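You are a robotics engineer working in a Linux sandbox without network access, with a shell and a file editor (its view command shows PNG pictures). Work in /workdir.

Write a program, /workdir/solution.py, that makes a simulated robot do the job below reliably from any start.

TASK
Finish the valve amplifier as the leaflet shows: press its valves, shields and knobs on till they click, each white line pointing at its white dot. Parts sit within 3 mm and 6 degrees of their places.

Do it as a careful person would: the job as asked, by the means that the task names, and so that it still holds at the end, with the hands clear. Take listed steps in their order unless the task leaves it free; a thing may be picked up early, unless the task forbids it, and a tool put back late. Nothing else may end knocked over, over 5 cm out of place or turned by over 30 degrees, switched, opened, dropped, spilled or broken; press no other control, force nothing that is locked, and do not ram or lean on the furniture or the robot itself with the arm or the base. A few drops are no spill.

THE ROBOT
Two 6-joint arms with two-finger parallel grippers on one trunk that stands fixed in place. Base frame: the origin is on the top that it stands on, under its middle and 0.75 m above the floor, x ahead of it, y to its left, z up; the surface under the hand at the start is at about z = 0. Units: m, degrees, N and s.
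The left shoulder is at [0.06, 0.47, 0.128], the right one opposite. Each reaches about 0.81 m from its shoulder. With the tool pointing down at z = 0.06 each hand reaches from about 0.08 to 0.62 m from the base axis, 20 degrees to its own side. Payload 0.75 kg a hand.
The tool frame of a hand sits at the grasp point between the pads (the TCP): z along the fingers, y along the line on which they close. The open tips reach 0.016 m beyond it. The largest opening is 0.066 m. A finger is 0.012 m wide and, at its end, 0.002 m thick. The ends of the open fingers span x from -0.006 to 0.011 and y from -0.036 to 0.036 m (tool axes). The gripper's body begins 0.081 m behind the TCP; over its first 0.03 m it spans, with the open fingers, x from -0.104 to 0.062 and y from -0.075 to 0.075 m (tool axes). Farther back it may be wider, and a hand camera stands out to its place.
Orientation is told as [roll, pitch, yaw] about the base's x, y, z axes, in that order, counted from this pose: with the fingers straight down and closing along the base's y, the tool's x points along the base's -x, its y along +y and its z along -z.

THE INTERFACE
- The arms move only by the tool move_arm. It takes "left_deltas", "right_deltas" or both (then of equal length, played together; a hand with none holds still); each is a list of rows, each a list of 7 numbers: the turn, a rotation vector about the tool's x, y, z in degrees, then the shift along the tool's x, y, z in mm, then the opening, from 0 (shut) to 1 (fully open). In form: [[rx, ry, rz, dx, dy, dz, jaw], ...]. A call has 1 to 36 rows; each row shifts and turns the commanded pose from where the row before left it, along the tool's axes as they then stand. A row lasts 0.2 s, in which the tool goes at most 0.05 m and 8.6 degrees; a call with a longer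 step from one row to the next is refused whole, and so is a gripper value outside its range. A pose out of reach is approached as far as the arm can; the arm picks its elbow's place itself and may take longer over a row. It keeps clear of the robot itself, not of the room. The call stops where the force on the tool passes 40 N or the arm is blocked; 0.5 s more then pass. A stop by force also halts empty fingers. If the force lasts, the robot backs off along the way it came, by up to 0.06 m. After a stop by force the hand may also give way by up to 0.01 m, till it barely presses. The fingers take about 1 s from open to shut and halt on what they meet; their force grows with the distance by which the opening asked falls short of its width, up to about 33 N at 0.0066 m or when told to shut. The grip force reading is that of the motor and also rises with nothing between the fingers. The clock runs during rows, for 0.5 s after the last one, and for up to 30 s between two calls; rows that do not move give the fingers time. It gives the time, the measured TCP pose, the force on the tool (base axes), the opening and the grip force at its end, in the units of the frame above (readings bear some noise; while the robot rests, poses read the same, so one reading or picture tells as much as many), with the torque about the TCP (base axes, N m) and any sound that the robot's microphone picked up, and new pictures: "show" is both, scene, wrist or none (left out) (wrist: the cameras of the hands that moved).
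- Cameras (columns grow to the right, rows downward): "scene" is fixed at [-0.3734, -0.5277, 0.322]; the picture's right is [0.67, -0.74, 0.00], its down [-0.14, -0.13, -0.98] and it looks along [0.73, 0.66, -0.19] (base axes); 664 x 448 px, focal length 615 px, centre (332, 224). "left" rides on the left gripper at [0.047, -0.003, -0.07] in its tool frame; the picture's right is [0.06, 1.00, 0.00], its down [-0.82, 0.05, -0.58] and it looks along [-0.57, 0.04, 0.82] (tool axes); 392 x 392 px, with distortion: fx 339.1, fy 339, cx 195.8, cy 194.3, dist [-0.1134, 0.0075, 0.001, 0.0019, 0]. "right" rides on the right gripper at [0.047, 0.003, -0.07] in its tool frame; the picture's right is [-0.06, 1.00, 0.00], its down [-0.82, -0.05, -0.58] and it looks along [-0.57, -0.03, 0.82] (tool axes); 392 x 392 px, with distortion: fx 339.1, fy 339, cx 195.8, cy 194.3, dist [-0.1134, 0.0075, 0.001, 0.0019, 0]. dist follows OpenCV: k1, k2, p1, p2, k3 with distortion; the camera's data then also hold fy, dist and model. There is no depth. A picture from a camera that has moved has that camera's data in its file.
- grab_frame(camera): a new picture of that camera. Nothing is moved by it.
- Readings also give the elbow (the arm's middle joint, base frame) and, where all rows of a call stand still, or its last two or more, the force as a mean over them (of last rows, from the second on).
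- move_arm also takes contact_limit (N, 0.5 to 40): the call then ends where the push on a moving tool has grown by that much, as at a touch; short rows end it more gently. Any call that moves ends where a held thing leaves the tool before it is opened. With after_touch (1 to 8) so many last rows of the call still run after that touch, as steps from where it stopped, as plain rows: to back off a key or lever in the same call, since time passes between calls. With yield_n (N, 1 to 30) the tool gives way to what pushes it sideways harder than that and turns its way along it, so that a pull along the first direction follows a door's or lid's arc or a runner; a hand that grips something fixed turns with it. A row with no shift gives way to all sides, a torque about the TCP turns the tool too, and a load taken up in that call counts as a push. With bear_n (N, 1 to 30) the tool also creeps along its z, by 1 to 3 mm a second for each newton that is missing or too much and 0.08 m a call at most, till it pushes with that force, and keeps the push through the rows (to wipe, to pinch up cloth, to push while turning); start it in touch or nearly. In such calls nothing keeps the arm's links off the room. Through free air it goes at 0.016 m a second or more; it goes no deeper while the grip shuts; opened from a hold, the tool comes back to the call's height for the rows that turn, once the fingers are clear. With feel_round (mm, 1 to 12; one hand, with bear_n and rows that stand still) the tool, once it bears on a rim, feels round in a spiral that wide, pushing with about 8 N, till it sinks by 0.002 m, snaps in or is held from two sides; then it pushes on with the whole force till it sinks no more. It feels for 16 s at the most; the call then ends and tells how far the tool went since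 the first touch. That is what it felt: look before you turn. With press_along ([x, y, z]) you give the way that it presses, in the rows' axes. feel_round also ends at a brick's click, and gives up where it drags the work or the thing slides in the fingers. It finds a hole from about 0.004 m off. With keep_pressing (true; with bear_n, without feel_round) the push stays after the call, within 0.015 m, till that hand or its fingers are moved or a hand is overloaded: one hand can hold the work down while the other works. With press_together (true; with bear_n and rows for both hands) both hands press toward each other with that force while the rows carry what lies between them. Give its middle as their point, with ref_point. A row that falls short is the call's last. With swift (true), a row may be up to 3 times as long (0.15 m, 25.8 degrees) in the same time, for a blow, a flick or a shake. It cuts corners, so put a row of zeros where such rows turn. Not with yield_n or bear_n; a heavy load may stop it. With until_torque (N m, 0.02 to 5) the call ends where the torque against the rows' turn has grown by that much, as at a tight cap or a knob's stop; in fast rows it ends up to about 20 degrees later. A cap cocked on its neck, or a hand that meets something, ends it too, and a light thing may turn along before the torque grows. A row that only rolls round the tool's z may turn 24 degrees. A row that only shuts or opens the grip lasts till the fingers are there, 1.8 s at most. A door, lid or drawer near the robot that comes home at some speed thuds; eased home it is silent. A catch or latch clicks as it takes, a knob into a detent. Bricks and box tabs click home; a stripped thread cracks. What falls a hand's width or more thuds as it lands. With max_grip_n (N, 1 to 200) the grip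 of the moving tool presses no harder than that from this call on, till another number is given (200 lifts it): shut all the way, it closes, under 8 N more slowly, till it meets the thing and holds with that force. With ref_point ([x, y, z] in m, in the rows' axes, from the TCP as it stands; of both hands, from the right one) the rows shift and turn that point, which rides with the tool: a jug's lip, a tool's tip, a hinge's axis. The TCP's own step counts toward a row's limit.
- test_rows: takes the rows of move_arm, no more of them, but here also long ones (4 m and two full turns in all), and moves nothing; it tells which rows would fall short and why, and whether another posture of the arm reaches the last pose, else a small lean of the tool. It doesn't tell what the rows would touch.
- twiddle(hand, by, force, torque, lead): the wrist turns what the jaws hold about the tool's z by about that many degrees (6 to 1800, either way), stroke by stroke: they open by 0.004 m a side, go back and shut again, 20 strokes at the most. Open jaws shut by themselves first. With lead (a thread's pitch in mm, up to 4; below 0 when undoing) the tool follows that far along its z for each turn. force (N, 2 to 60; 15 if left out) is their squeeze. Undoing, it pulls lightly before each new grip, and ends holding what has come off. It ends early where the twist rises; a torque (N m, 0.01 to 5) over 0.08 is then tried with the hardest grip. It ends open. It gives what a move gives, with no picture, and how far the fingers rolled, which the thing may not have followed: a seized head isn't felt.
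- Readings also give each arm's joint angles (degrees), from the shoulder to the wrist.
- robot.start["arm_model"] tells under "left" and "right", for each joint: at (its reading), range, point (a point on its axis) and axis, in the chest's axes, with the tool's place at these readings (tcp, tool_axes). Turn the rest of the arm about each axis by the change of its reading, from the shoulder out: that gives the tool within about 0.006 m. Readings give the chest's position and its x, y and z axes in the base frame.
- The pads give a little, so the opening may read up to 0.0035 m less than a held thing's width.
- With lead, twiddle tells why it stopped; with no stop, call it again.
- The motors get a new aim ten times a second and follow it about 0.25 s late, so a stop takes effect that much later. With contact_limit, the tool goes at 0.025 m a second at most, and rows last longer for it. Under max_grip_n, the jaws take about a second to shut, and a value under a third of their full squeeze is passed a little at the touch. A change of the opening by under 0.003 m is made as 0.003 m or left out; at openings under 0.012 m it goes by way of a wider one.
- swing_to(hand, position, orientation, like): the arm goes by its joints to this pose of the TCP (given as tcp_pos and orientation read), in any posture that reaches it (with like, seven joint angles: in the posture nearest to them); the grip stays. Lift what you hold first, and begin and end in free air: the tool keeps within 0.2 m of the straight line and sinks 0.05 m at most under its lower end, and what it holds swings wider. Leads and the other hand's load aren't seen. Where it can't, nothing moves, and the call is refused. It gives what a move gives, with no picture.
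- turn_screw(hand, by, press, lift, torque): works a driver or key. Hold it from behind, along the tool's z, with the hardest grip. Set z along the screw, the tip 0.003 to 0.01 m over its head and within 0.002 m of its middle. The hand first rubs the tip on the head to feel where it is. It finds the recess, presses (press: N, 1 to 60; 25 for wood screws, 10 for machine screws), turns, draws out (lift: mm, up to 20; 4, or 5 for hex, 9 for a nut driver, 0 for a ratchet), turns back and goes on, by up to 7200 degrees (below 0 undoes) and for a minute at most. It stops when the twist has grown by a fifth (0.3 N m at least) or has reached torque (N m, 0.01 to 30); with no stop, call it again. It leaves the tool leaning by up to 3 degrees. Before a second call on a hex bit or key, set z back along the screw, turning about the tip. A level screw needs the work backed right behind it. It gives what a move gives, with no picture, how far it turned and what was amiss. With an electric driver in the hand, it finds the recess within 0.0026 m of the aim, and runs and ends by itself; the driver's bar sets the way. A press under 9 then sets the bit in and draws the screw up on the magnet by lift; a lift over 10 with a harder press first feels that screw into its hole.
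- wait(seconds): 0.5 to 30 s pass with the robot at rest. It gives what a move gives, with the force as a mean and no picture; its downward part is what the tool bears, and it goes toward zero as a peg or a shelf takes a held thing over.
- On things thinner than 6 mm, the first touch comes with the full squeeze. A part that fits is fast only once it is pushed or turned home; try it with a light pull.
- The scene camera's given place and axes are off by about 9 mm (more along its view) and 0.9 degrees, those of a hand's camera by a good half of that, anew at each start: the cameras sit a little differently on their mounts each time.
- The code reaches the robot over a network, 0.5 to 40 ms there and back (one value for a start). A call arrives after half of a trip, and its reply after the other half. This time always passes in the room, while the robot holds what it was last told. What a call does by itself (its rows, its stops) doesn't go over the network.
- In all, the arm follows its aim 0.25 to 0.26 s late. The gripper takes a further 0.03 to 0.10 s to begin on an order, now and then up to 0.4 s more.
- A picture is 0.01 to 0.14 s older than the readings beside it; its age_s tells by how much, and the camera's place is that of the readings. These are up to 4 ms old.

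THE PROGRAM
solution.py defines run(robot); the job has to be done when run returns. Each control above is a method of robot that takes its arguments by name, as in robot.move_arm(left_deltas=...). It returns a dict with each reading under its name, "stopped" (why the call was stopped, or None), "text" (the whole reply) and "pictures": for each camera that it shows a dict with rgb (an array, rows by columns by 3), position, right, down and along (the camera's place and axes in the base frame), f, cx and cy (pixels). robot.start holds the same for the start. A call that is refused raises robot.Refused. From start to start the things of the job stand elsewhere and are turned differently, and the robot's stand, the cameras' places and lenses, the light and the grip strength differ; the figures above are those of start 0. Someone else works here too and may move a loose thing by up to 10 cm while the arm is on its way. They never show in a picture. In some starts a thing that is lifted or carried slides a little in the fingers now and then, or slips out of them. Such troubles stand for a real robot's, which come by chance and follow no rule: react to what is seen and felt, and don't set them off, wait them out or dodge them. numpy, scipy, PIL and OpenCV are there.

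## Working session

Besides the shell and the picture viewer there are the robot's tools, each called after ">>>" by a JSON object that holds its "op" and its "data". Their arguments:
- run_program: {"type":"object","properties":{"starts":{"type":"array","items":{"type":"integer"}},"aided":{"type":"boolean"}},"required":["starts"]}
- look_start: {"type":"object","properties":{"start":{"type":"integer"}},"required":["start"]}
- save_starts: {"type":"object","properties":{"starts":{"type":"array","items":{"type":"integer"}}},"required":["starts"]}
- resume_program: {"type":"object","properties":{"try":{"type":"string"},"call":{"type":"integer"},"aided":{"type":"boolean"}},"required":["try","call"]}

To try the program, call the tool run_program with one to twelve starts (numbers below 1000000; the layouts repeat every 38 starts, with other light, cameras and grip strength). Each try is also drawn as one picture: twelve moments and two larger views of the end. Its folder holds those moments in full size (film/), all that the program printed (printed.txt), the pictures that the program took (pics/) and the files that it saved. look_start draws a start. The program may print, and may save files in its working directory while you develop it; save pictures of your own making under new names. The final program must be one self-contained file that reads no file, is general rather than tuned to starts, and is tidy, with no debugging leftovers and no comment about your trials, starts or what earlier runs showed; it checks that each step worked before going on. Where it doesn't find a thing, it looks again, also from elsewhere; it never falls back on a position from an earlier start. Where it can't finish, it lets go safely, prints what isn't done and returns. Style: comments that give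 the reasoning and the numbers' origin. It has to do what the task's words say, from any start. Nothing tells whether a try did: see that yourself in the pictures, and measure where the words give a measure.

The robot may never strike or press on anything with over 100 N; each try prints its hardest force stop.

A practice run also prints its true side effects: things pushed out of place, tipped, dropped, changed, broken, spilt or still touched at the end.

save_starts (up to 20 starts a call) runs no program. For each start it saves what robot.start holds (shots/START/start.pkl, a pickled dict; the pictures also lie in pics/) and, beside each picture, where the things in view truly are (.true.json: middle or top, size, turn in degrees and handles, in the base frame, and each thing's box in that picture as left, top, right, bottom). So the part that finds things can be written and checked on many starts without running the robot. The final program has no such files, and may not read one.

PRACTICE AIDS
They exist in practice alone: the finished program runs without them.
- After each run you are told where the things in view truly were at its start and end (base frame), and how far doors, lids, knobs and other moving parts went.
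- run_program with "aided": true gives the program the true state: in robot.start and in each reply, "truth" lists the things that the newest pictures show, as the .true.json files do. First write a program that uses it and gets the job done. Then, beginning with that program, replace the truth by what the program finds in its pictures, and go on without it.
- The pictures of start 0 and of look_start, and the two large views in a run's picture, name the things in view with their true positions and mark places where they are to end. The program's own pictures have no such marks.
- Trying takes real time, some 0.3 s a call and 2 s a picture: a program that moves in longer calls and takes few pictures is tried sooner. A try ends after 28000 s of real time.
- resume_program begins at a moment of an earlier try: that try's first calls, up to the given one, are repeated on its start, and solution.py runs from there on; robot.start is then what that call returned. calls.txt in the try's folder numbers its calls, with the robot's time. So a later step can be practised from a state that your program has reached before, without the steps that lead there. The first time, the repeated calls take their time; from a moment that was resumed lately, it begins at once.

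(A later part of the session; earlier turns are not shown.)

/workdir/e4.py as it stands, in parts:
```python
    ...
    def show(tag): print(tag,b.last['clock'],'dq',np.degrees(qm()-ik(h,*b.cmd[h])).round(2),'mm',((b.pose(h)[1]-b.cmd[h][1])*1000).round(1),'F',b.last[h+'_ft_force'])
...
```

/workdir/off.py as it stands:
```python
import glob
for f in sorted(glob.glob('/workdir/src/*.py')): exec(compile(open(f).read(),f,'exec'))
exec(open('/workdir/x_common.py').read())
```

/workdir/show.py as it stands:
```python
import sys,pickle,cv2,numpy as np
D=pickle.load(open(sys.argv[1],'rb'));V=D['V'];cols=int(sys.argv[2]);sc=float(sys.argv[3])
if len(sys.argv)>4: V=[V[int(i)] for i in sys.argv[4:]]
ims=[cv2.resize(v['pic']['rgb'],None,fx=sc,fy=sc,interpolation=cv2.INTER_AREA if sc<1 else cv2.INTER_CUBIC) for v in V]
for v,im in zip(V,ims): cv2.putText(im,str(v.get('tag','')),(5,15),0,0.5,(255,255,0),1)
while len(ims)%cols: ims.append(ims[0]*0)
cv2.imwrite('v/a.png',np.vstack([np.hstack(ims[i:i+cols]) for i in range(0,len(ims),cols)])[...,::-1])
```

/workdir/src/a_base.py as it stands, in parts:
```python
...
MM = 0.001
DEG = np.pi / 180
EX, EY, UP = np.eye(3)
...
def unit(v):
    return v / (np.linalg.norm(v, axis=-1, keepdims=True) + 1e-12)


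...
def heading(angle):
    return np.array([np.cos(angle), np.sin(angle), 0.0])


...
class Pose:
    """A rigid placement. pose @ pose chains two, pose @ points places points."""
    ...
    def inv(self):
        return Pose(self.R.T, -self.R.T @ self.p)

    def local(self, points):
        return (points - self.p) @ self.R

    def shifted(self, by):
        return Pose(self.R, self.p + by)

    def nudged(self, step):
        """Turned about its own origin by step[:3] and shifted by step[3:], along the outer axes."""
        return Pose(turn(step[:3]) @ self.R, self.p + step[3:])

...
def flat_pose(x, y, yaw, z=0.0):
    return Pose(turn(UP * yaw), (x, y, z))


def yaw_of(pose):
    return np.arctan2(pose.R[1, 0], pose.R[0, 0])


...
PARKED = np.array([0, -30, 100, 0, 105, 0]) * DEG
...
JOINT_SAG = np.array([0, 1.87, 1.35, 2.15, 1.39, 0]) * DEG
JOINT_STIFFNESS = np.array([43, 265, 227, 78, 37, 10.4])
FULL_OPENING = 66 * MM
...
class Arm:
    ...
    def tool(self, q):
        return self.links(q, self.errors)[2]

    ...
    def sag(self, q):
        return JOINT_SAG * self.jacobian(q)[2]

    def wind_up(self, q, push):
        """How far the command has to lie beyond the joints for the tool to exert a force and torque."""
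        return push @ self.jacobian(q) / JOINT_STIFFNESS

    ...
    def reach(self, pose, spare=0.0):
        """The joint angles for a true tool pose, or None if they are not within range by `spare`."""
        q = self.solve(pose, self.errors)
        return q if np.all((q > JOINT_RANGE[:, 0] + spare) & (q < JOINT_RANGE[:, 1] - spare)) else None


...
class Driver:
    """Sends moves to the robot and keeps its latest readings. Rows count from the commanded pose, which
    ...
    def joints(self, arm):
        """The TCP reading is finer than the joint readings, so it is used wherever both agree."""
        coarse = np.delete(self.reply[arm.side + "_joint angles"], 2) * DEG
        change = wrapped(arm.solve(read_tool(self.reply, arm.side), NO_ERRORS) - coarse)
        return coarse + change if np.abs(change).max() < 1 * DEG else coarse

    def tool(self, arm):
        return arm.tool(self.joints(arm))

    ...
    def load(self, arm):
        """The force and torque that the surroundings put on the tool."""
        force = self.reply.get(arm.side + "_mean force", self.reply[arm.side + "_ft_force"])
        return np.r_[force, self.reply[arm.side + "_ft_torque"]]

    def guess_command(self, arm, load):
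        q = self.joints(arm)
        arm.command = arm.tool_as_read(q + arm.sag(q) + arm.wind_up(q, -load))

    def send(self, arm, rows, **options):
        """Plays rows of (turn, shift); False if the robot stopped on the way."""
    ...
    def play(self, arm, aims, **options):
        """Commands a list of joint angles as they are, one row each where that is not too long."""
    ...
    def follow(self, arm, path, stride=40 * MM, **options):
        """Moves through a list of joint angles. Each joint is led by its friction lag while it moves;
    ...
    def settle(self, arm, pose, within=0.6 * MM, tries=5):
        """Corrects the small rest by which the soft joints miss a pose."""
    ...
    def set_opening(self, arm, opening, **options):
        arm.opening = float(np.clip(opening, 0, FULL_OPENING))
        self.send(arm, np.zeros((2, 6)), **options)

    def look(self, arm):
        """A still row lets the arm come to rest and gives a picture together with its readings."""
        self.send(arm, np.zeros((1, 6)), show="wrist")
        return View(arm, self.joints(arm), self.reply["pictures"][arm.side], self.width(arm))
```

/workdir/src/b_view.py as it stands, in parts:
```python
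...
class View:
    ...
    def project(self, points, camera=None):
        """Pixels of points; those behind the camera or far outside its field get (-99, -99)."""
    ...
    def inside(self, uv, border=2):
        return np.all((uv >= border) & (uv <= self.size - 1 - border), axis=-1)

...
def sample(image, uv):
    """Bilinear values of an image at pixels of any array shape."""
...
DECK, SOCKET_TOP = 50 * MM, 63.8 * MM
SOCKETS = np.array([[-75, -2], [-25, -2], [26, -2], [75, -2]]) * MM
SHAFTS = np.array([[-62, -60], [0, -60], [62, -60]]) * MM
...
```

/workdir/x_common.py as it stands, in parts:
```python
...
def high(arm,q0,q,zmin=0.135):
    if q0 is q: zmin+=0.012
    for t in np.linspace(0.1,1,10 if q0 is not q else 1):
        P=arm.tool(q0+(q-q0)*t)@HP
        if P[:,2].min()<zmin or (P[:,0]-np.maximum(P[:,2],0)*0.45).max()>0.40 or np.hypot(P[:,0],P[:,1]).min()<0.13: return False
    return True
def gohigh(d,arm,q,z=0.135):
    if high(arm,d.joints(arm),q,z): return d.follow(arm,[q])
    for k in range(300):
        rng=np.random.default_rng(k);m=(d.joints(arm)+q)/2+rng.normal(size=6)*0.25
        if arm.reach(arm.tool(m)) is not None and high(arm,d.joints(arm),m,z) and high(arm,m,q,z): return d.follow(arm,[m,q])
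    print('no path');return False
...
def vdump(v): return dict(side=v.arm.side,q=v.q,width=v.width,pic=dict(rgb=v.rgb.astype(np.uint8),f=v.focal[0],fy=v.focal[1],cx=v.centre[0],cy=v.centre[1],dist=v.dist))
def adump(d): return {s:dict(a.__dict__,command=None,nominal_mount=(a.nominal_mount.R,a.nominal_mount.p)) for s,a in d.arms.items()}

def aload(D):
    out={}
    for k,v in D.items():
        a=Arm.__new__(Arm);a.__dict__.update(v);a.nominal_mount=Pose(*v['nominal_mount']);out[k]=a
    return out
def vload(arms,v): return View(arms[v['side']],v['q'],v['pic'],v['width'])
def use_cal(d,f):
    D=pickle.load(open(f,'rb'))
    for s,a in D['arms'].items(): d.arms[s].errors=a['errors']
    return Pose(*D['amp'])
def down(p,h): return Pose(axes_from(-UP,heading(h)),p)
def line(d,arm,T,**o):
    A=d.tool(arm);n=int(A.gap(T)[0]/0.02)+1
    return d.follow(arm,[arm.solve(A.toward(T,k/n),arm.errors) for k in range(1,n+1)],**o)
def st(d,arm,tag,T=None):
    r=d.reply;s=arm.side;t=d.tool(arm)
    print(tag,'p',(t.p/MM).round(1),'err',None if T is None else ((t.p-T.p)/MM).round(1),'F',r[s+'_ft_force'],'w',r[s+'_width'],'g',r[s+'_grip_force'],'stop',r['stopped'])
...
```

>>> {"op": "run_program", "data": {"starts": [4], "aided": true}}

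```text
start 4: the program ran to its end; ended at 186 s after 122 calls; force stops 0; side effects: valve short is still touched; picture: runs/017_start4/film.png
truly, at the start (base frame, m): valve amplifier middle [0.306, 0.058, 0.051], turned -19.0 degrees; short valve middle [0.26, 0.296, 0.045], turned -90.0 degrees; short valve middle [0.26, 0.234, 0.045], turned -90.0 degrees; tall valve middle [0.33, 0.296, 0.058], turned -90.0 degrees; tall valve middle [0.33, 0.234, 0.058], turned -90.0 degrees; valve shield middle [0.361, -0.161, 0.046], turned -94.0 degrees; valve shield middle [0.356, -0.229, 0.046], turned -94.0 degrees; pointer knob middle [0.237, -0.163, 0.017], turned 163.0 degrees; pointer knob middle [0.297, -0.191, 0.017], turned -94.0 degrees; pointer knob middle [0.205, -0.204, 0.011], turned 89.0 degrees; knob board middle [0.309, -0.192, 0.004], turned -94.0 degrees; valve board middle [0.295, 0.265, 0.012], turned -90.0 degrees; amplifier leaflet middle [0.595, 0.032, 0.133], turned -85.0 degrees; red plug middle [0.262, -0.291, 0.007], turned 90.0 degrees; red patch lead middle [0.392, -0.312, 0.003]; red plug middle [0.262, -0.333, 0.007], turned 90.0 degrees
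truly, at the end (base frame, m): valve amplifier middle [0.306, 0.058, 0.051], turned -19.0 degrees; short valve middle [0.26, 0.296, 0.045], turned -90.0 degrees; short valve middle [0.235, 0.081, 0.086], turned -19.0 degrees; tall valve middle [0.33, 0.296, 0.058], turned -90.0 degrees; tall valve middle [0.33, 0.234, 0.058], turned -90.0 degrees; valve shield middle [0.361, -0.161, 0.046], turned -94.0 degrees; valve shield middle [0.356, -0.229, 0.046], turned -94.0 degrees; pointer knob middle [0.237, -0.163, 0.017], turned 163.0 degrees; pointer knob middle [0.297, -0.191, 0.017], turned -94.0 degrees; pointer knob middle [0.205, -0.204, 0.011], turned 89.0 degrees; valve board middle [0.295, 0.265, 0.012], turned -90.0 degrees; synthesizer tune knob middle [0.358, -0.496, 0.064], turned to 135.0 degrees (shut 0.0, open 270.0); synthesizer speed knob middle [0.358, -0.552, 0.064], turned to 135.0 degrees (shut 0.0, open 270.0); knob board middle [0.309, -0.192, 0.004], turned -94.0 degrees; synthesizer decay knob middle [0.358, -0.608, 0.064], turned to 135.0 degrees (shut 0.0, open 270.0); patch synthesizer middle [0.302, -0.58, 0.029], turned -90.0 degrees
truly, parts that move: synthesizer tune knob turns from 0 (shut) to 270 (open) degrees: 135 at the start, 135 to 135 on the way, 135 at the end; synthesizer speed knob turns from 0 (shut) to 270 (open) degrees: 135 at the start, 135 to 135 on the way, 135 at the end; synthesizer decay knob turns from 0 (shut) to 270 (open) degrees: 135 at the start, 135 to 135 on the way, 135 at the end
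0.  ]
F15 p [228.4  81.3  92.7] err [-0.1 -0.1  3.9] F [0.3, -1.3, 11.9] w 0.0278 g 32.2 stop None
 [-0.01 -0.29 13.03 -0.08  0.1   0.03]
F20 p [228.3  81.4  92.5] err [-0.2 -0.1  3.7] F [0.5, 0.3, 19.3] w 0.0278 g 31.5 stop None
 [-0.01 -0.02 18.7  -0.12 -0.09  0.02]
F25 p [228.1  81.8  92.4] err [-0.4  0.3  3.6] F [1.0, 0.2, 21.2] w 0.0278 g 31.9 stop None
 [ 0.76 -1.71 21.45 -0.19 -0.06  0.03]
F30 p [228.4  81.7  91.4] err [-0.1  0.2  2.6] F [2.8, -6.8, 29.4] w 0.0278 g 31.5 stop None
snap [ 3.57 -6.54 29.07  0.14  0.22 -0.02]
free p [228.5  81.7  91.5] err [0.  0.2 2.7] F [2.4, -2.4, 1.1] w 0.0278 g 31.6 stop None
   T short valve [0.26, 0.296, 0.045] -90.0 0
   T short valve [0.234, 0.081, 0.086] -19.0 0
[ 3.  0. -5.  0.  0.  0.] [-0.72 -7.04  7.05  0.31  0.34 -0.1 ] [0.02 0.54 2.81] snap
[-3.  0. -5.  0.  0.  0.] [ 7.23 -5.05  4.71  0.06  0.09  0.08] [-0.08  0.14  2.71] snap
[ 0.  3. -5.  0.  0.  0.] [  3.59 -10.86   3.25   0.08   0.09  -0.03] [-0.08  0.44  2.71] snap
[ 0. -3. -5.  0.  0.  0.] [ 1.78  1.21  5.47  0.27  0.26 -0.04] [0.03 0.35 2.7 ] snap
[ 0.  0. -1.  0.  0.  0.] [ 2.08 -5.24 -0.43  0.17  0.02  0.  ] [-0.07  0.45  2.8 ] snap
[ 0.  0. -9.  0.  0.  0.] [ 0.96 -1.45  4.85 -0.18  0.01  0.03] [-0.07  0.35  2.7 ] snap
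[ 0.   0.  -5.   0.3  0.   0. ] [ 1.34 -2.01 -1.56 -0.34 -0.04  0.03] [-0.08  0.34  2.71] snap
[ 0.   0.  -5.  -0.3  0.   0. ] [ 2.02 -2.58  5.2   0.26  0.14 -0.01] [0.03 0.35 2.7 ] snap
[ 0.   0.  -5.   0.   0.3  0. ] [ 0.47  0.83 -1.8  -0.26 -0.31 -0.09] [0.01 0.33 2.72] snap
[ 0.   0.  -5.   0.  -0.3  0. ] [-1.24  3.21  1.49 -0.19 -0.13 -0.03] [0.01 0.43 2.72] snap
[ 0.    0.   -5.    0.    0.    0.15] [-0.29  0.37  2.41 -0.09 -0.11 -0.08] [0.01 0.43 2.72] snap
[ 0.    0.   -5.    0.    0.   -0.15] [ 1.24 -1.8   3.44  0.03 -0.03  0.11] [0.01 0.33 2.72] snap
pull3 p [228.5  81.9  91.6] err [0.  0.4 2.8] F [0.8, -0.9, -2.7] w 0.0278 g 32.2 stop None
snap
pull6 p [228.5  81.9  91.6] err [0.  0.4 2.8] F [-0.6, 1.8, -5.8] w 0.0278 g 31.8 stop None
snap
pull9 p [228.5  81.9  91.6] err [0.  0.4 2.8] F [0.7, -3.5, -7.0] w 0.0278 g 32.2 stop None
snap
pull12 p [228.5  81.9  91.6] err [0.  0.4 2.8] F [1.1, -3.5, -12.0] w 0.0278 g 32.2 stop None
snap
pull15 p [228.5  82.   91.7] err [0.  0.5 2.9] F [0.5, 0.6, -16.6] w 0.0278 g 31.7 stop None
snap
pull20 p [228.8  81.8  92.3] err [0.3 0.3 3.5] F [-1.2, 4.2, -23.2] w 0.0278 g 31.7 stop None
snap
   T short valve [0.26, 0.296, 0.045] -90.0 0
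   T short valve [0.235, 0.081, 0.086] -19.0 0
```

```bash
cd /workdir && head -16 runs/017_start4/printed.txt; python3 - <<'E'
import pickle,numpy as np
np.set_printoptions(precision=2,suppress=True)
L=pickle.load(open('runs/017_start4/log.pkl','rb'))['L']
dq=np.array([a-b for a,b,c in L]);t=np.array([c for a,b,c in L])
for j in range(6): print(j,np.polyfit(dq[:,j],-t[:,j],1),np.corrcoef(dq[:,j],t[:,j])[0,1])
E
```

```text
[2.1 2.6 1.2 1.1 1.5 2.5] down [-0.3  -1.03 -2.42] [-0.04 -0.2  -0.08 -0.02  0.11 -0.09]
[2.  1.8 0.6 0.8 0.8 0.6] down [-0.75  1.16  0.32] [-0.05 -0.2  -0.11 -0.02  0.08 -0.05]
[1.9 1.5 1.7 1.  0.5 0.5] down [ 0.99 -1.1   0.93] [-0.05  0.09 -0.43  0.03  0.26 -0.02]
[1.2 1.  1.2 1.1 1.3 1. ] down [ 0.3  -0.19 -0.07] [-0.17 -0.13 -0.33  0.02  0.25 -0.11]
[2.5 1.  1.1 1.1 0.5 1.3] down [ 0.17 -0.53  0.28] [-0.04 -0.01 -0.39  0.03  0.35 -0.11]
[1.5 1.2 0.5 0.4 0.4 0.3] down [-0.59 -0.21  1.18] [-0.04 -0.09 -0.3   0.18  0.2  -0.23]
[1.5 1.2 1.1 1.3 1.2 1. ] down [ 0.12  0.34 -0.37] [-0.28  0.1  -0.37  0.26  0.26 -0.37]
[1.9 0.9 0.7 0.2 0.2 0.2] down [0.85 0.47 0.32] [-0.21  0.01 -0.37  0.12  0.22 -0.18]
at p [254.1 234.9  50.4] err [-0.3 -0.   0.4] F [-1.9, 3.3, -3.1] w 0.0461 g 0.1 stop None
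above p [227.9  82.7 107.3] err [-0.6  1.2 -0.5] F [-1.2, 0.2, -3.1] w 0.0278 g 31.6 stop None
in p [228.5  81.2  92.8] err [ 0.  -0.2  4. ] F [1.7, -2.1, 8.1] w 0.0278 g 32.1 stop None
F5 p [228.4  81.3  92.9] err [-0.1 -0.1  4.1] F [-1.3, 3.1, 1.9] w 0.0278 g 32.0 stop None
 [-0.6   2.56  3.43 -0.11 -0.06 -0.01]
F10 p [228.4  81.3  92.7] err [-0.1 -0.1  3.9] F [1.7, -3.2, 10.5] w 0.0278 g 32.2 stop None
 [ 1.19 -2.97  9.94  0.15  0.17  0.  ]
F15 p [228.4  81.3  92.7] err [-0.1 -0.1  3.9] F [0.3, -1.3, 11.9] w 0.0278 g 32.2 stop None
0 [65.22  0.16] -0.9858845274467007
1 [166.08  -0.58] -0.418384769100479
2 [90.13  1.54] -0.19599624678030642
3 [78.41  0.02] -0.8250638780478202
4 [79.2   0.05] -0.7806591853544251
5 [6.93 0.  ] -0.6188792719909352
```

```bash
cd /workdir && sed -i 's/JOINT_STIFFNESS = np.array(\[43, 265, 227, 78, 37, 10.4\])/JOINT_STIFFNESS = np.array([60, 265, 227, 78, 50, 10])/' src/a_base.py
cat > e12.py <<'E'
def run(robot):
    d=Driver(robot);amp=use_cal(d,'/workdir/runs/012_start4/cal.pkl');V=[];np.set_printoptions(precision=1)
    G=amp@flat_pose(0.306,0.058,-19*DEG).inv()
    for a in d.arms.values(): d.follow(a,[PARKED])
    arm=d.arms['left'];rng=np.random.default_rng(1)
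    p=G@np.array([0.26,0.234,0.050]);T=down(p,np.pi)
    gohigh(d,arm,arm.reach(T.shifted(UP*0.11)));arm.opening=0.046
    line(d,arm,T);d.settle(arm,T)
    d.set_opening(arm,0);z0=d.tool(arm).p[2]-0.050
    line(d,arm,T.shifted(UP*0.11))
    s=amp@np.r_[SOCKETS[0],SOCKET_TOP];T0=down(s+UP*(0.0405+z0),yaw_of(amp)-np.pi/2)
    d.follow(arm,[arm.reach(T0.shifted(UP*0.05))])
    for off,yaw in[((0,0),0),((1.5,0),0),((0,1.5),0),((-2.5,0),0),((0,-2.5),0),((2.5,2.5),0),((0,0),6),((0,0),-12),((0,0),25),((-3,3),0)]:
        T=T0.nudged(np.r_[0,0,yaw*DEG,np.array(off)*MM,0]);A=T.shifted(UP*0.003)
        line(d,arm,A,stride=5*MM);d.settle(arm,A,0.5*MM,8);o=['above',(d.tool(arm).p-T0.p)/MM]
        line(d,arm,T.shifted(-UP*0.005),stride=2*MM);o+=['down',(d.tool(arm).p-T0.p)/MM,d.load(arm)[:3]]
        if d.tool(arm).p[2]>T.p[2]-0.0025:
            d.send(arm,np.zeros((3,6)),bear_n=8,feel_round=4);o+=['felt',(d.tool(arm).p-T0.p)/MM,d.load(arm)[:3],round(d.reply['clock'])]
            d.guess_command(arm,d.load(arm))
        if d.tool(arm).p[2]<T.p[2]-0.0025:
            line(d,arm,d.tool(arm).shifted(UP*(T0.p[2]-0.016-d.tool(arm).p[2])),stride=2*MM);o+=['deep',(d.tool(arm).p-T0.p)/MM,d.load(arm)[:3],round((yaw_of(d.tool(arm))-yaw_of(T0))/DEG,1)]
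        d.look(arm);t=[t for t in d.reply['truth'] if 'short' in t['name'] and t['centre'][1]<0.15][0]
        print(off,yaw,*o,d.heard,t['centre'],t['yaw'],t['tilt'])
        line(d,arm,d.tool(arm).shifted(UP*0.02),stride=5*MM)
E
cat src/a_base.py src/b_view.py x_common.py e12.py > solution.py
```

```text
(no output)
```

>>> {"op": "run_program", "data": {"starts": [4], "aided": true}}

```text
start 4: the program ran to its end; ended at 225 s after 133 calls; force stops 0; side effects: valve short is still touched; picture: runs/018_start4/film.png
truly, at the start (base frame, m): valve amplifier middle [0.306, 0.058, 0.051], turned -19.0 degrees; short valve middle [0.26, 0.296, 0.045], turned -90.0 degrees; short valve middle [0.26, 0.234, 0.045], turned -90.0 degrees; tall valve middle [0.33, 0.296, 0.058], turned -90.0 degrees; tall valve middle [0.33, 0.234, 0.058], turned -90.0 degrees; valve shield middle [0.361, -0.161, 0.046], turned -94.0 degrees; valve shield middle [0.356, -0.229, 0.046], turned -94.0 degrees; pointer knob middle [0.237, -0.163, 0.017], turned 163.0 degrees; pointer knob middle [0.297, -0.191, 0.017], turned -94.0 degrees; pointer knob middle [0.205, -0.204, 0.011], turned 89.0 degrees; knob board middle [0.309, -0.192, 0.004], turned -94.0 degrees; valve board middle [0.295, 0.265, 0.012], turned -90.0 degrees; amplifier leaflet middle [0.595, 0.032, 0.133], turned -85.0 degrees; red plug middle [0.262, -0.291, 0.007], turned 90.0 degrees; red patch lead middle [0.392, -0.312, 0.003]; red plug middle [0.262, -0.333, 0.007], turned 90.0 degrees
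truly, at the end (base frame, m): valve amplifier middle [0.306, 0.058, 0.051], turned -19.0 degrees; short valve middle [0.26, 0.296, 0.045], turned -90.0 degrees; short valve middle [0.235, 0.081, 0.103], turned -19.0 degrees; tall valve middle [0.33, 0.296, 0.058], turned -90.0 degrees; tall valve middle [0.329, 0.234, 0.058], turned -90.0 degrees; valve shield middle [0.361, -0.161, 0.046], turned -94.0 degrees; valve shield middle [0.356, -0.229, 0.046], turned -94.0 degrees; pointer knob middle [0.237, -0.163, 0.017], turned 163.0 degrees; pointer knob middle [0.297, -0.191, 0.017], turned -94.0 degrees; pointer knob middle [0.205, -0.204, 0.011], turned 89.0 degrees; valve board middle [0.294, 0.265, 0.012], turned -90.0 degrees; synthesizer tune knob middle [0.358, -0.496, 0.064], turned to 135.0 degrees (shut 0.0, open 270.0); synthesizer speed knob middle [0.358, -0.552, 0.064], turned to 135.0 degrees (shut 0.0, open 270.0); knob board middle [0.309, -0.192, 0.004], turned -94.0 degrees; synthesizer decay knob middle [0.358, -0.608, 0.064], turned to 135.0 degrees (shut 0.0, open 270.0); patch synthesizer middle [0.302, -0.58, 0.029], turned -90.0 degrees
truly, parts that move: synthesizer tune knob turns from 0 (shut) to 270 (open) degrees: 135 at the start, 135 to 135 on the way, 135 at the end; synthesizer speed knob turns from 0 (shut) to 270 (open) degrees: 135 at the start, 135 to 135 on the way, 135 at the end; synthesizer decay knob turns from 0 (shut) to 270 (open) degrees: 135 at the start, 135 to 135 on the way, 135 at the end
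(0, 0) 0 above [ 0.1 -0.1  2.4] down [-0.1  0.8 -4.7] [-0.7  4.1 -0.5] deep [  0.4   0.3 -11.7] [ 0.1 -2.2  8.8] 0.0  [0.234, 0.081, 0.087] -19.0 0
(1.5, 0) 0 above [1.9 0.1 2.6] down [ 0.4  0.8 -5.6] [-1.2  3.2 -2.2] deep [  0.5   0.  -11.7] [ 0.3 -1.4  9.9] -0.1  [0.235, 0.081, 0.087] -19.0 0
(0, 1.5) 0 above [0.2 1.8 3. ] down [ 0.3  0.1 -4.6] [-0.3 -2.6  0.1] deep [  0.5   0.2 -11.8] [0.5 1.4 6.5] 0.1  [0.235, 0.081, 0.087] -19.0 0
(-2.5, 0) 0 above [-2.7 -0.2  2.9] down [-1.9 -1.9  0. ] [-1.7  0.4  1.3] felt [ -0.3   1.3 -11.8] [ 1.9 -3.5  9.1] 95 deep [ -0.1   0.4 -11.4] [-3.4  7.2  0.5] 0.1  [0.234, 0.081, 0.087] -19.0 2
(0, -2.5) 0 above [ 0.9 -2.7  3.7] down [ 1.5 -4.9  0.2] [0.1 1.2 3.9] felt [  0.7  -0.  -11.7] [-0.  -2.5  9.8] 123 deep [  0.8  -0.1 -11.8] [0.8 3.2 7.4] -0.7  [0.234, 0.08, 0.087] -19.0 3
(2.5, 2.5) 0 above [2.7 2.5 3.3] down [ 2.9  1.3 -0.1] [-1.  -0.1  3.8] felt [  0.4  -0.4 -11.7] [-0.6 -1.7  9.3] 148 deep [  0.5  -0.3 -11.7] [ 0.1 -0.5  6. ] -0.5  [0.235, 0.08, 0.087] -19.0 3
(0, 0) 6 above [-0.8 -0.2  3. ] down [ 0.  -0.5 -5.4] [-0.1 -0.6 -1. ] deep [  0.1  -0.3 -11.8] [ 1.8 -2.1  7.9] 5.8  [0.234, 0.08, 0.087] -13.0 4
(0, 0) -12 above [-0.3  0.2  3.1] down [ 0.3 -0.4 -5. ] [-1.1  3.6 -2.2] deep [  0.2  -0.6 -11.8] [0.1 2.3 8.3] -11.8  [0.234, 0.08, 0.087] -31.0 3
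(0, 0) 25 above [-0.4 -0.9  2.8] down [-0.3 -0.2 -3.2] [ 1.3 -5.2  4.9] deep [-0.3 -0.1 -3.7] [-2.5  5.3 13.2] 24.9  [0.234, 0.08, 0.095] 6.0 3
(-3, 3) 0 above [-3.2  3.1  2.8] down [-2.5  1.8  0.1] [ 2.  -4.4  7.2] felt [ -0.1   0.2 -11.7] [ 1.8 -3.6  7.4] 220 deep [  0.2   0.1 -11.9] [-3.6  6.6  7.7] 0.2  [0.234, 0.08, 0.087] -19.0 2
```

```bash
cd /workdir
cat > side.py <<'E'
exec(open('off.py').read())
def side(v,p,ax,z0,z1,half,sc=7):
    n=unit(np.cross(ax,v.camera.p-p));zs=np.arange(z1,z0,-1/sc);rs=np.arange(-half,half,1/sc)
    P=p+zs[:,None,None]*MM*ax+rs[None,:,None]*MM*n
    im=cv2.remap(v.rgb,v.project(P).astype(np.float32),None,cv2.INTER_CUBIC)
    im=np.clip(255*(np.clip(im,0,255)/255)**0.7,0,255).astype(np.uint8).copy()
    for z in range(int(np.ceil(z0/5))*5,int(z1),5):
        y=int((z1-z)*sc);cv2.line(im,(0,y),(8,y),(0,255,255),1);cv2.line(im,(int(half*sc)-3,y),(int(half*sc)+3,y),(0,255,255),1)
        if z%10==0: cv2.putText(im,str(z),(10,y+4),0,0.4,(0,255,255),1)
    for r in range(-int(half/5)*5,int(half)+1,5): cv2.line(im,(int((r+half)*sc),len(im)-10),(int((r+half)*sc),len(im)),(0,255,255),1)
    return im
def load(f):
    D=pickle.load(open(f,'rb'));arms=aload(D['arms'])
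    return arms,Pose(*D['amp']),[vload(arms,v) for v in D['V']]
def save(ims,f='v/a.png',cols=99):
    h=max(i.shape[0] for i in ims);w=max(i.shape[1] for i in ims);cols=min(cols,len(ims))
    if cols<len(ims): ims=[np.pad(i,((0,0),(0,w-i.shape[1]),(0,0))) for i in ims]
    ims=[np.pad(i,((0,h-i.shape[0]),(0,0),(0,0))) for i in ims]
    while len(ims)%cols: ims.append(ims[0]*0)
    cv2.imwrite(f,np.vstack([np.hstack(ims[i:i+cols]) for i in range(0,len(ims),cols)])[...,::-1].astype(np.uint8))
E
python3 - <<'E'
exec(open('side.py').read())
arms,amp,V=load('runs/012_start4/cal.pkl')
G=amp@flat_pose(0.306,0.058,-19*DEG).inv()
ims=[side(V[i],amp@np.r_[SHAFTS[k],DECK],UP,-12,30,14) for i,k in((37,1),(38,1),(39,1),(11,1),(10,1))]
ims+=[side(V[i],G@np.array([0.297,-0.191,0.008]),UP,-12,30,14) for i in(18,22,26)]
save(ims)
arms,amp,V=load('runs/012_start1/cal.pkl');G=amp@flat_pose(0.305,0.05,-90*DEG).inv()
ims=[]
for c,yaw,tilt,L in(((0.218,0.381,0.015),97,92,69),((0.279,0.187,0.015),-82,92,69)):
    c=G@np.array(c)
    for v in V[:8]:
        uv=v.project(c)
        if v.inside(uv,30): ims.append(cv2.resize(cv2.getRectSubPix(v.rgb,(120,120),tuple(uv)),None,fx=2.5,fy=2.5,interpolation=cv2.INTER_CUBIC).clip(0,255))
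save(ims,'v/b.png',5)
E
```

```text
(no output)
```

View /workdir/v/a.png

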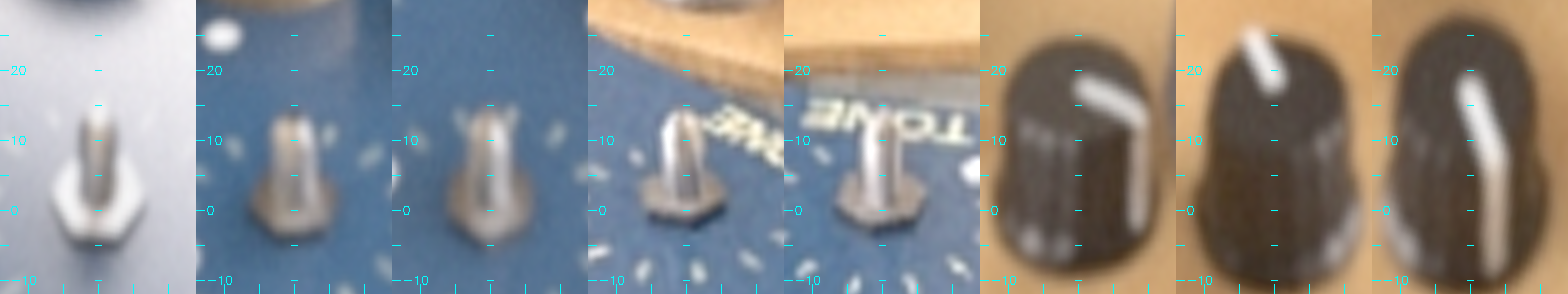

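View /workdir/v/b.png

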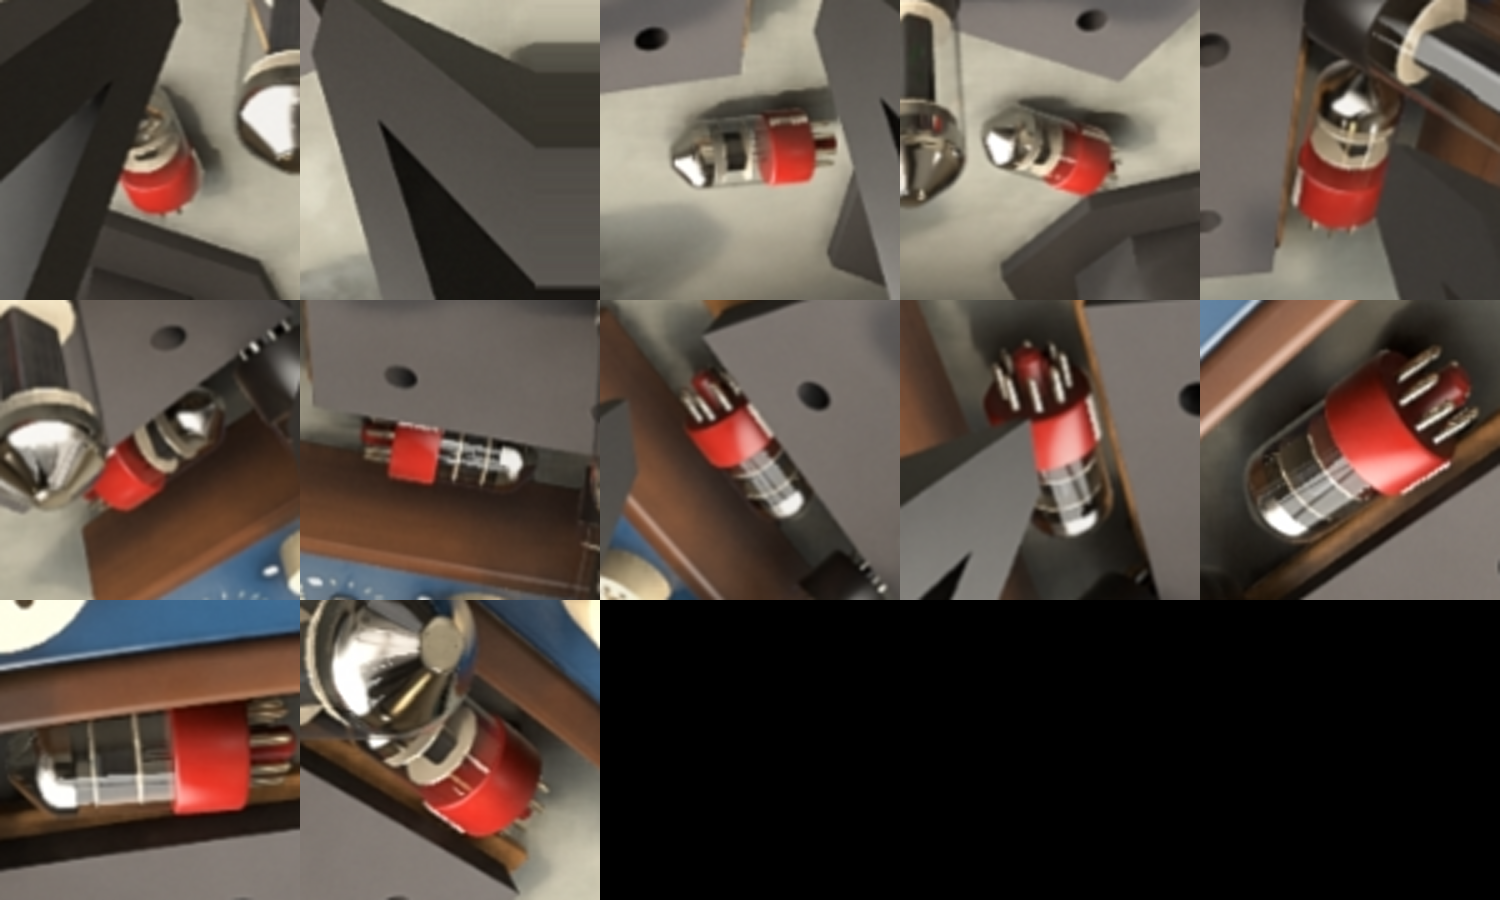

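```bash
cd /workdir && python3 - <<'E'
exec(open('side.py').read())
arms,amp,V=load('runs/012_start4/cal.pkl')
G=amp@flat_pose(0.306,0.058,-19*DEG).inv()
for c,yaw in(((0.297,-0.191),-94),((0.237,-0.163),163)):
    p=G@np.r_[c,0.026];A=np.arange(0,360,3)*DEG
    for i in(20,24,27,28):
        pr=sample(V[i].rgb,V[i].project(p+np.array([heading(a) for a in A])[:,None]*np.linspace(4,8,5)[:,None]*MM)).mean((1,2));print(yaw,round(A[pr.argmax()]/DEG),end='; ')
def box(im,v,T,lo,hi,col):
    for ax in range(3):
        for a in(0,1):
            for b in(0,1):
                P=np.zeros((12,3));o=[k for k in range(3) if k!=ax];P[:,ax]=np.linspace(lo[ax],hi[ax],12);P[:,o[0]]=(lo,hi)[a][o[0]];P[:,o[1]]=(lo,hi)[b][o[1]]
                uv=v.project(T@(P*MM));uv=uv[uv[:,0]>-90]
                if len(uv)>1: cv2.polylines(im,[((uv*1.5+.25)*16).astype(np.int32)],False,col,1,cv2.LINE_AA,4)
ims=[]
for i in(8,9,11,12,14,15,0,37):
    v=V[i];im=cv2.resize((255*(v.rgb/255)**0.7).astype(np.uint8),None,fx=1.5,fy=1.5)
    box(im,v,amp,(-88,34,50),(-12,80,102),(0,255,0));box(im,v,amp,(24,37,50),(84,77,96),(255,255,0));box(im,v,amp,(-111,-92,0),(111,92,52),(255,0,255))
    B=G@flat_pose(.295,.265,-90*DEG);box(im,v,B,(-62.5,-72.5,0),(62.5,72.5,8),(0,255,255));box(im,v,B,(-57.5,-67.5,8),(57.5,67.5,23),(0,255,0))
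    ims.append(im)
save(ims,cols=4)
E
```

```text
-94 123; -94 126; -94 126; -94 126; 163 12; 163 15; 163 12; 163 12; 
```

View /workdir/v/a.png

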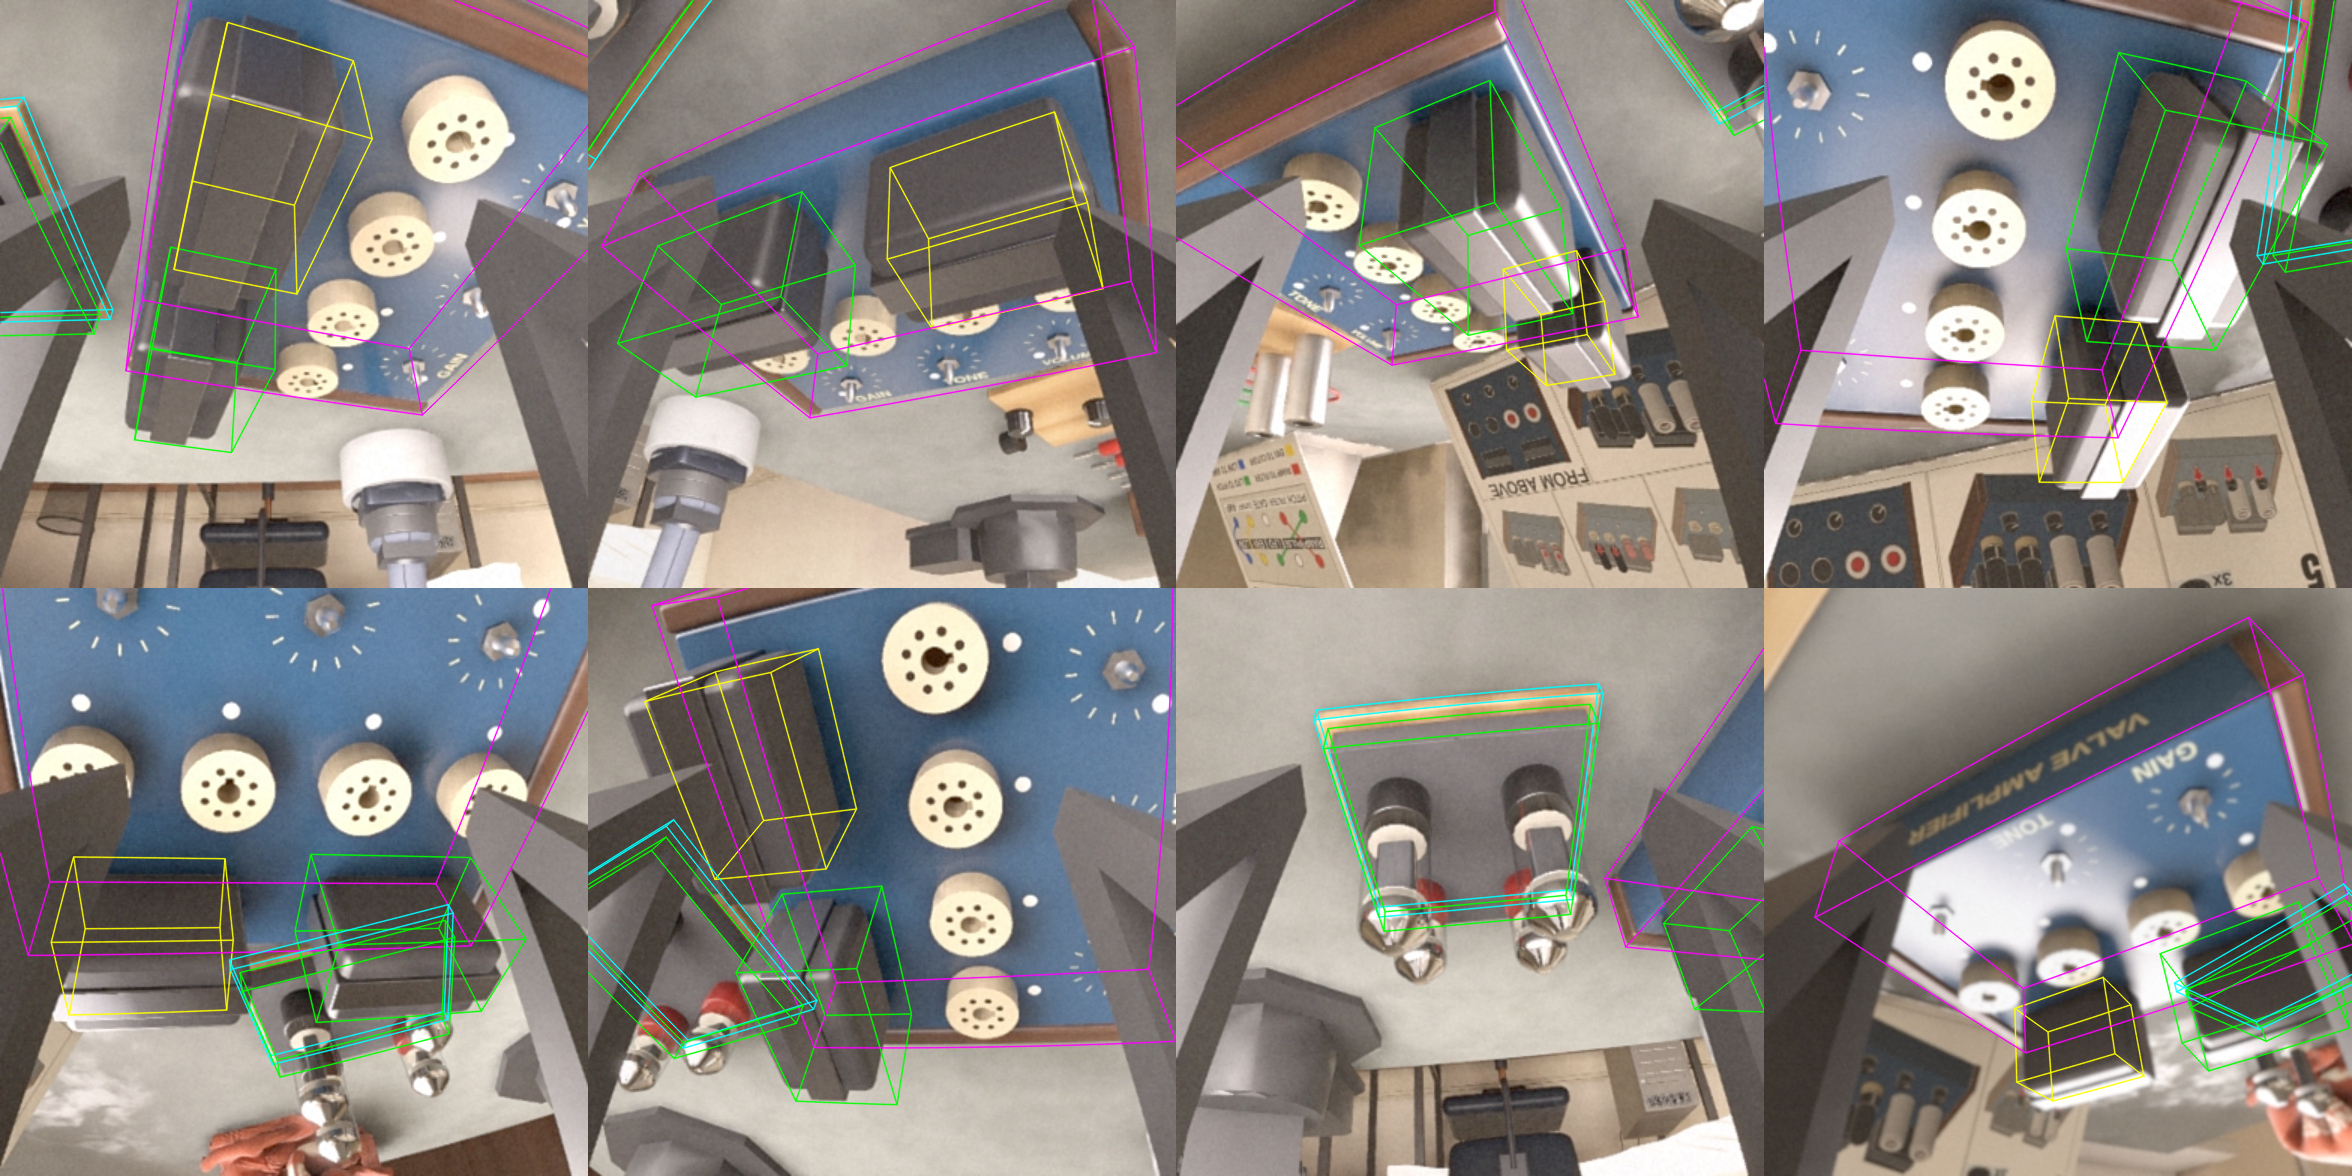

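```bash
cd /workdir
cat >> x_common.py <<'E'
def push(d,arm,forces,q=None):
    d.heard='';o=[]
    for F in forces:
        q=d.joints(arm)
        d.play(arm,[q+arm.sag(q)+arm.trim+arm.wind_up(q,np.array([0,0,-F,0,0,0]))]*5);o.append('%d:%.0fN %.1f'%(F,d.load(arm)[2],d.tool(arm).p[2]/MM))
        if d.heard: break
    q=d.joints(arm);d.play(arm,[q+arm.sag(q)+arm.trim]*4);print('push',o,d.heard,d.load(arm)[:3])
def near(d,arm,name,p):
    d.look(arm);t=min([t for t in d.reply['truth'] if name in t['name']],key=lambda t:np.linalg.norm(t['centre']-p),default=None);return t and (t['centre'],t['yaw'],t['tilt'])
E
cat > e13.py <<'E'
def run(robot):
    d=Driver(robot);amp=use_cal(d,'/workdir/runs/012_start4/cal.pkl');V=[];np.set_printoptions(precision=1)
    G=amp@flat_pose(0.306,0.058,-19*DEG).inv()
    for a in d.arms.values(): d.follow(a,[PARKED])
    arm=d.arms['right'];rng=np.random.default_rng(1)
    def look(tag): V.append(dict(vdump(d.look(arm)),tag=tag))
    p=G@np.array([0.297,-0.191,0.027]);T=down(p,(131+23)*DEG)
    gohigh(d,arm,arm.reach(T.shifted(UP*0.13)));arm.opening=0.04
    line(d,arm,T.shifted(UP*0.01));d.settle(arm,T.shifted(UP*0.01));line(d,arm,T,stride=3*MM);st(d,arm,'at',T);look('at')
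    d.set_opening(arm,0);Tg=d.tool(arm);st(d,arm,'shut',T);look('shut')
    line(d,arm,T.shifted(UP*0.13));look('up');print(near(d,arm,'knob',p+UP*0.12),d.tool(arm).p/MM)
    s=amp@np.r_[SHAFTS[2],DECK+0.014];T0=down(s+UP*(Tg.p[2]-0.008),yaw_of(amp)+(-135+23)*DEG);T0=T0.shifted(T0.R@T.local(Tg.p)*[1,0,0]@np.eye(3)*0)
    print(arm.reach(T0));d.follow(arm,[arm.reach(T0.shifted(UP*0.05))]);look('over')
    for off,yaw in[((0,0),0),((1.5,0),0),((0,1.5),0),((-2.5,0),0),((0,-2.5),0),((2.5,2.5),0),((0,0),-12),((0,0),25),((0,0),0)]:
        T=T0.nudged(np.r_[0,0,yaw*DEG,np.array(off)*MM,0]);A=T.shifted(UP*0.003)
        line(d,arm,A,stride=5*MM);d.settle(arm,A,0.5*MM,8);o=['above',(d.tool(arm).p-T0.p)/MM]
        line(d,arm,T.shifted(-UP*0.006),stride=2*MM);o+=['down',(d.tool(arm).p-T0.p)/MM,d.load(arm)[:3]]
        if d.tool(arm).p[2]>T.p[2]-0.0035:
            d.send(arm,np.zeros((3,6)),bear_n=6,feel_round=4);o+=['felt',(d.tool(arm).p-T0.p)/MM,d.load(arm)[:3],round(d.reply['clock'])]
            d.guess_command(arm,d.load(arm))
        if d.tool(arm).p[2]<T.p[2]-0.0035:
            line(d,arm,d.tool(arm).shifted(UP*(T0.p[2]-0.013-d.tool(arm).p[2])),stride=2*MM);o+=['deep',(d.tool(arm).p-T0.p)/MM,d.load(arm)[:3],round((yaw_of(d.tool(arm))-yaw_of(T0))/DEG,1)]
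        print(off,yaw,*o,d.heard,near(d,arm,'knob',s))
        if d.heard: break
        line(d,arm,d.tool(arm).shifted(UP*0.02),stride=5*MM)
    if not d.heard: line(d,arm,T0.shifted(-UP*0.012),stride=2*MM);push(d,arm,(5,10,15,20,25,30))
    look('pressed');print(near(d,arm,'knob',s))
    T=d.tool(arm)
    for y in(5,10,-10,0):
        line(d,arm,T.nudged(np.r_[0,0,y*DEG,0,0,0]));print('twist',y,round((yaw_of(d.tool(arm))-yaw_of(T))/DEG,1),d.load(arm)[5].round(2),near(d,arm,'knob',s),d.heard)
    d.set_opening(arm,0.034);line(d,arm,T.shifted(UP*0.04));look('end');print(near(d,arm,'knob',s))
    pickle.dump(dict(arms=adump(d),amp=(amp.R,amp.p),V=V),open('log.pkl','wb'))
E
cat src/a_base.py src/b_view.py x_common.py e13.py > solution.py
```

```text
(no output)
```

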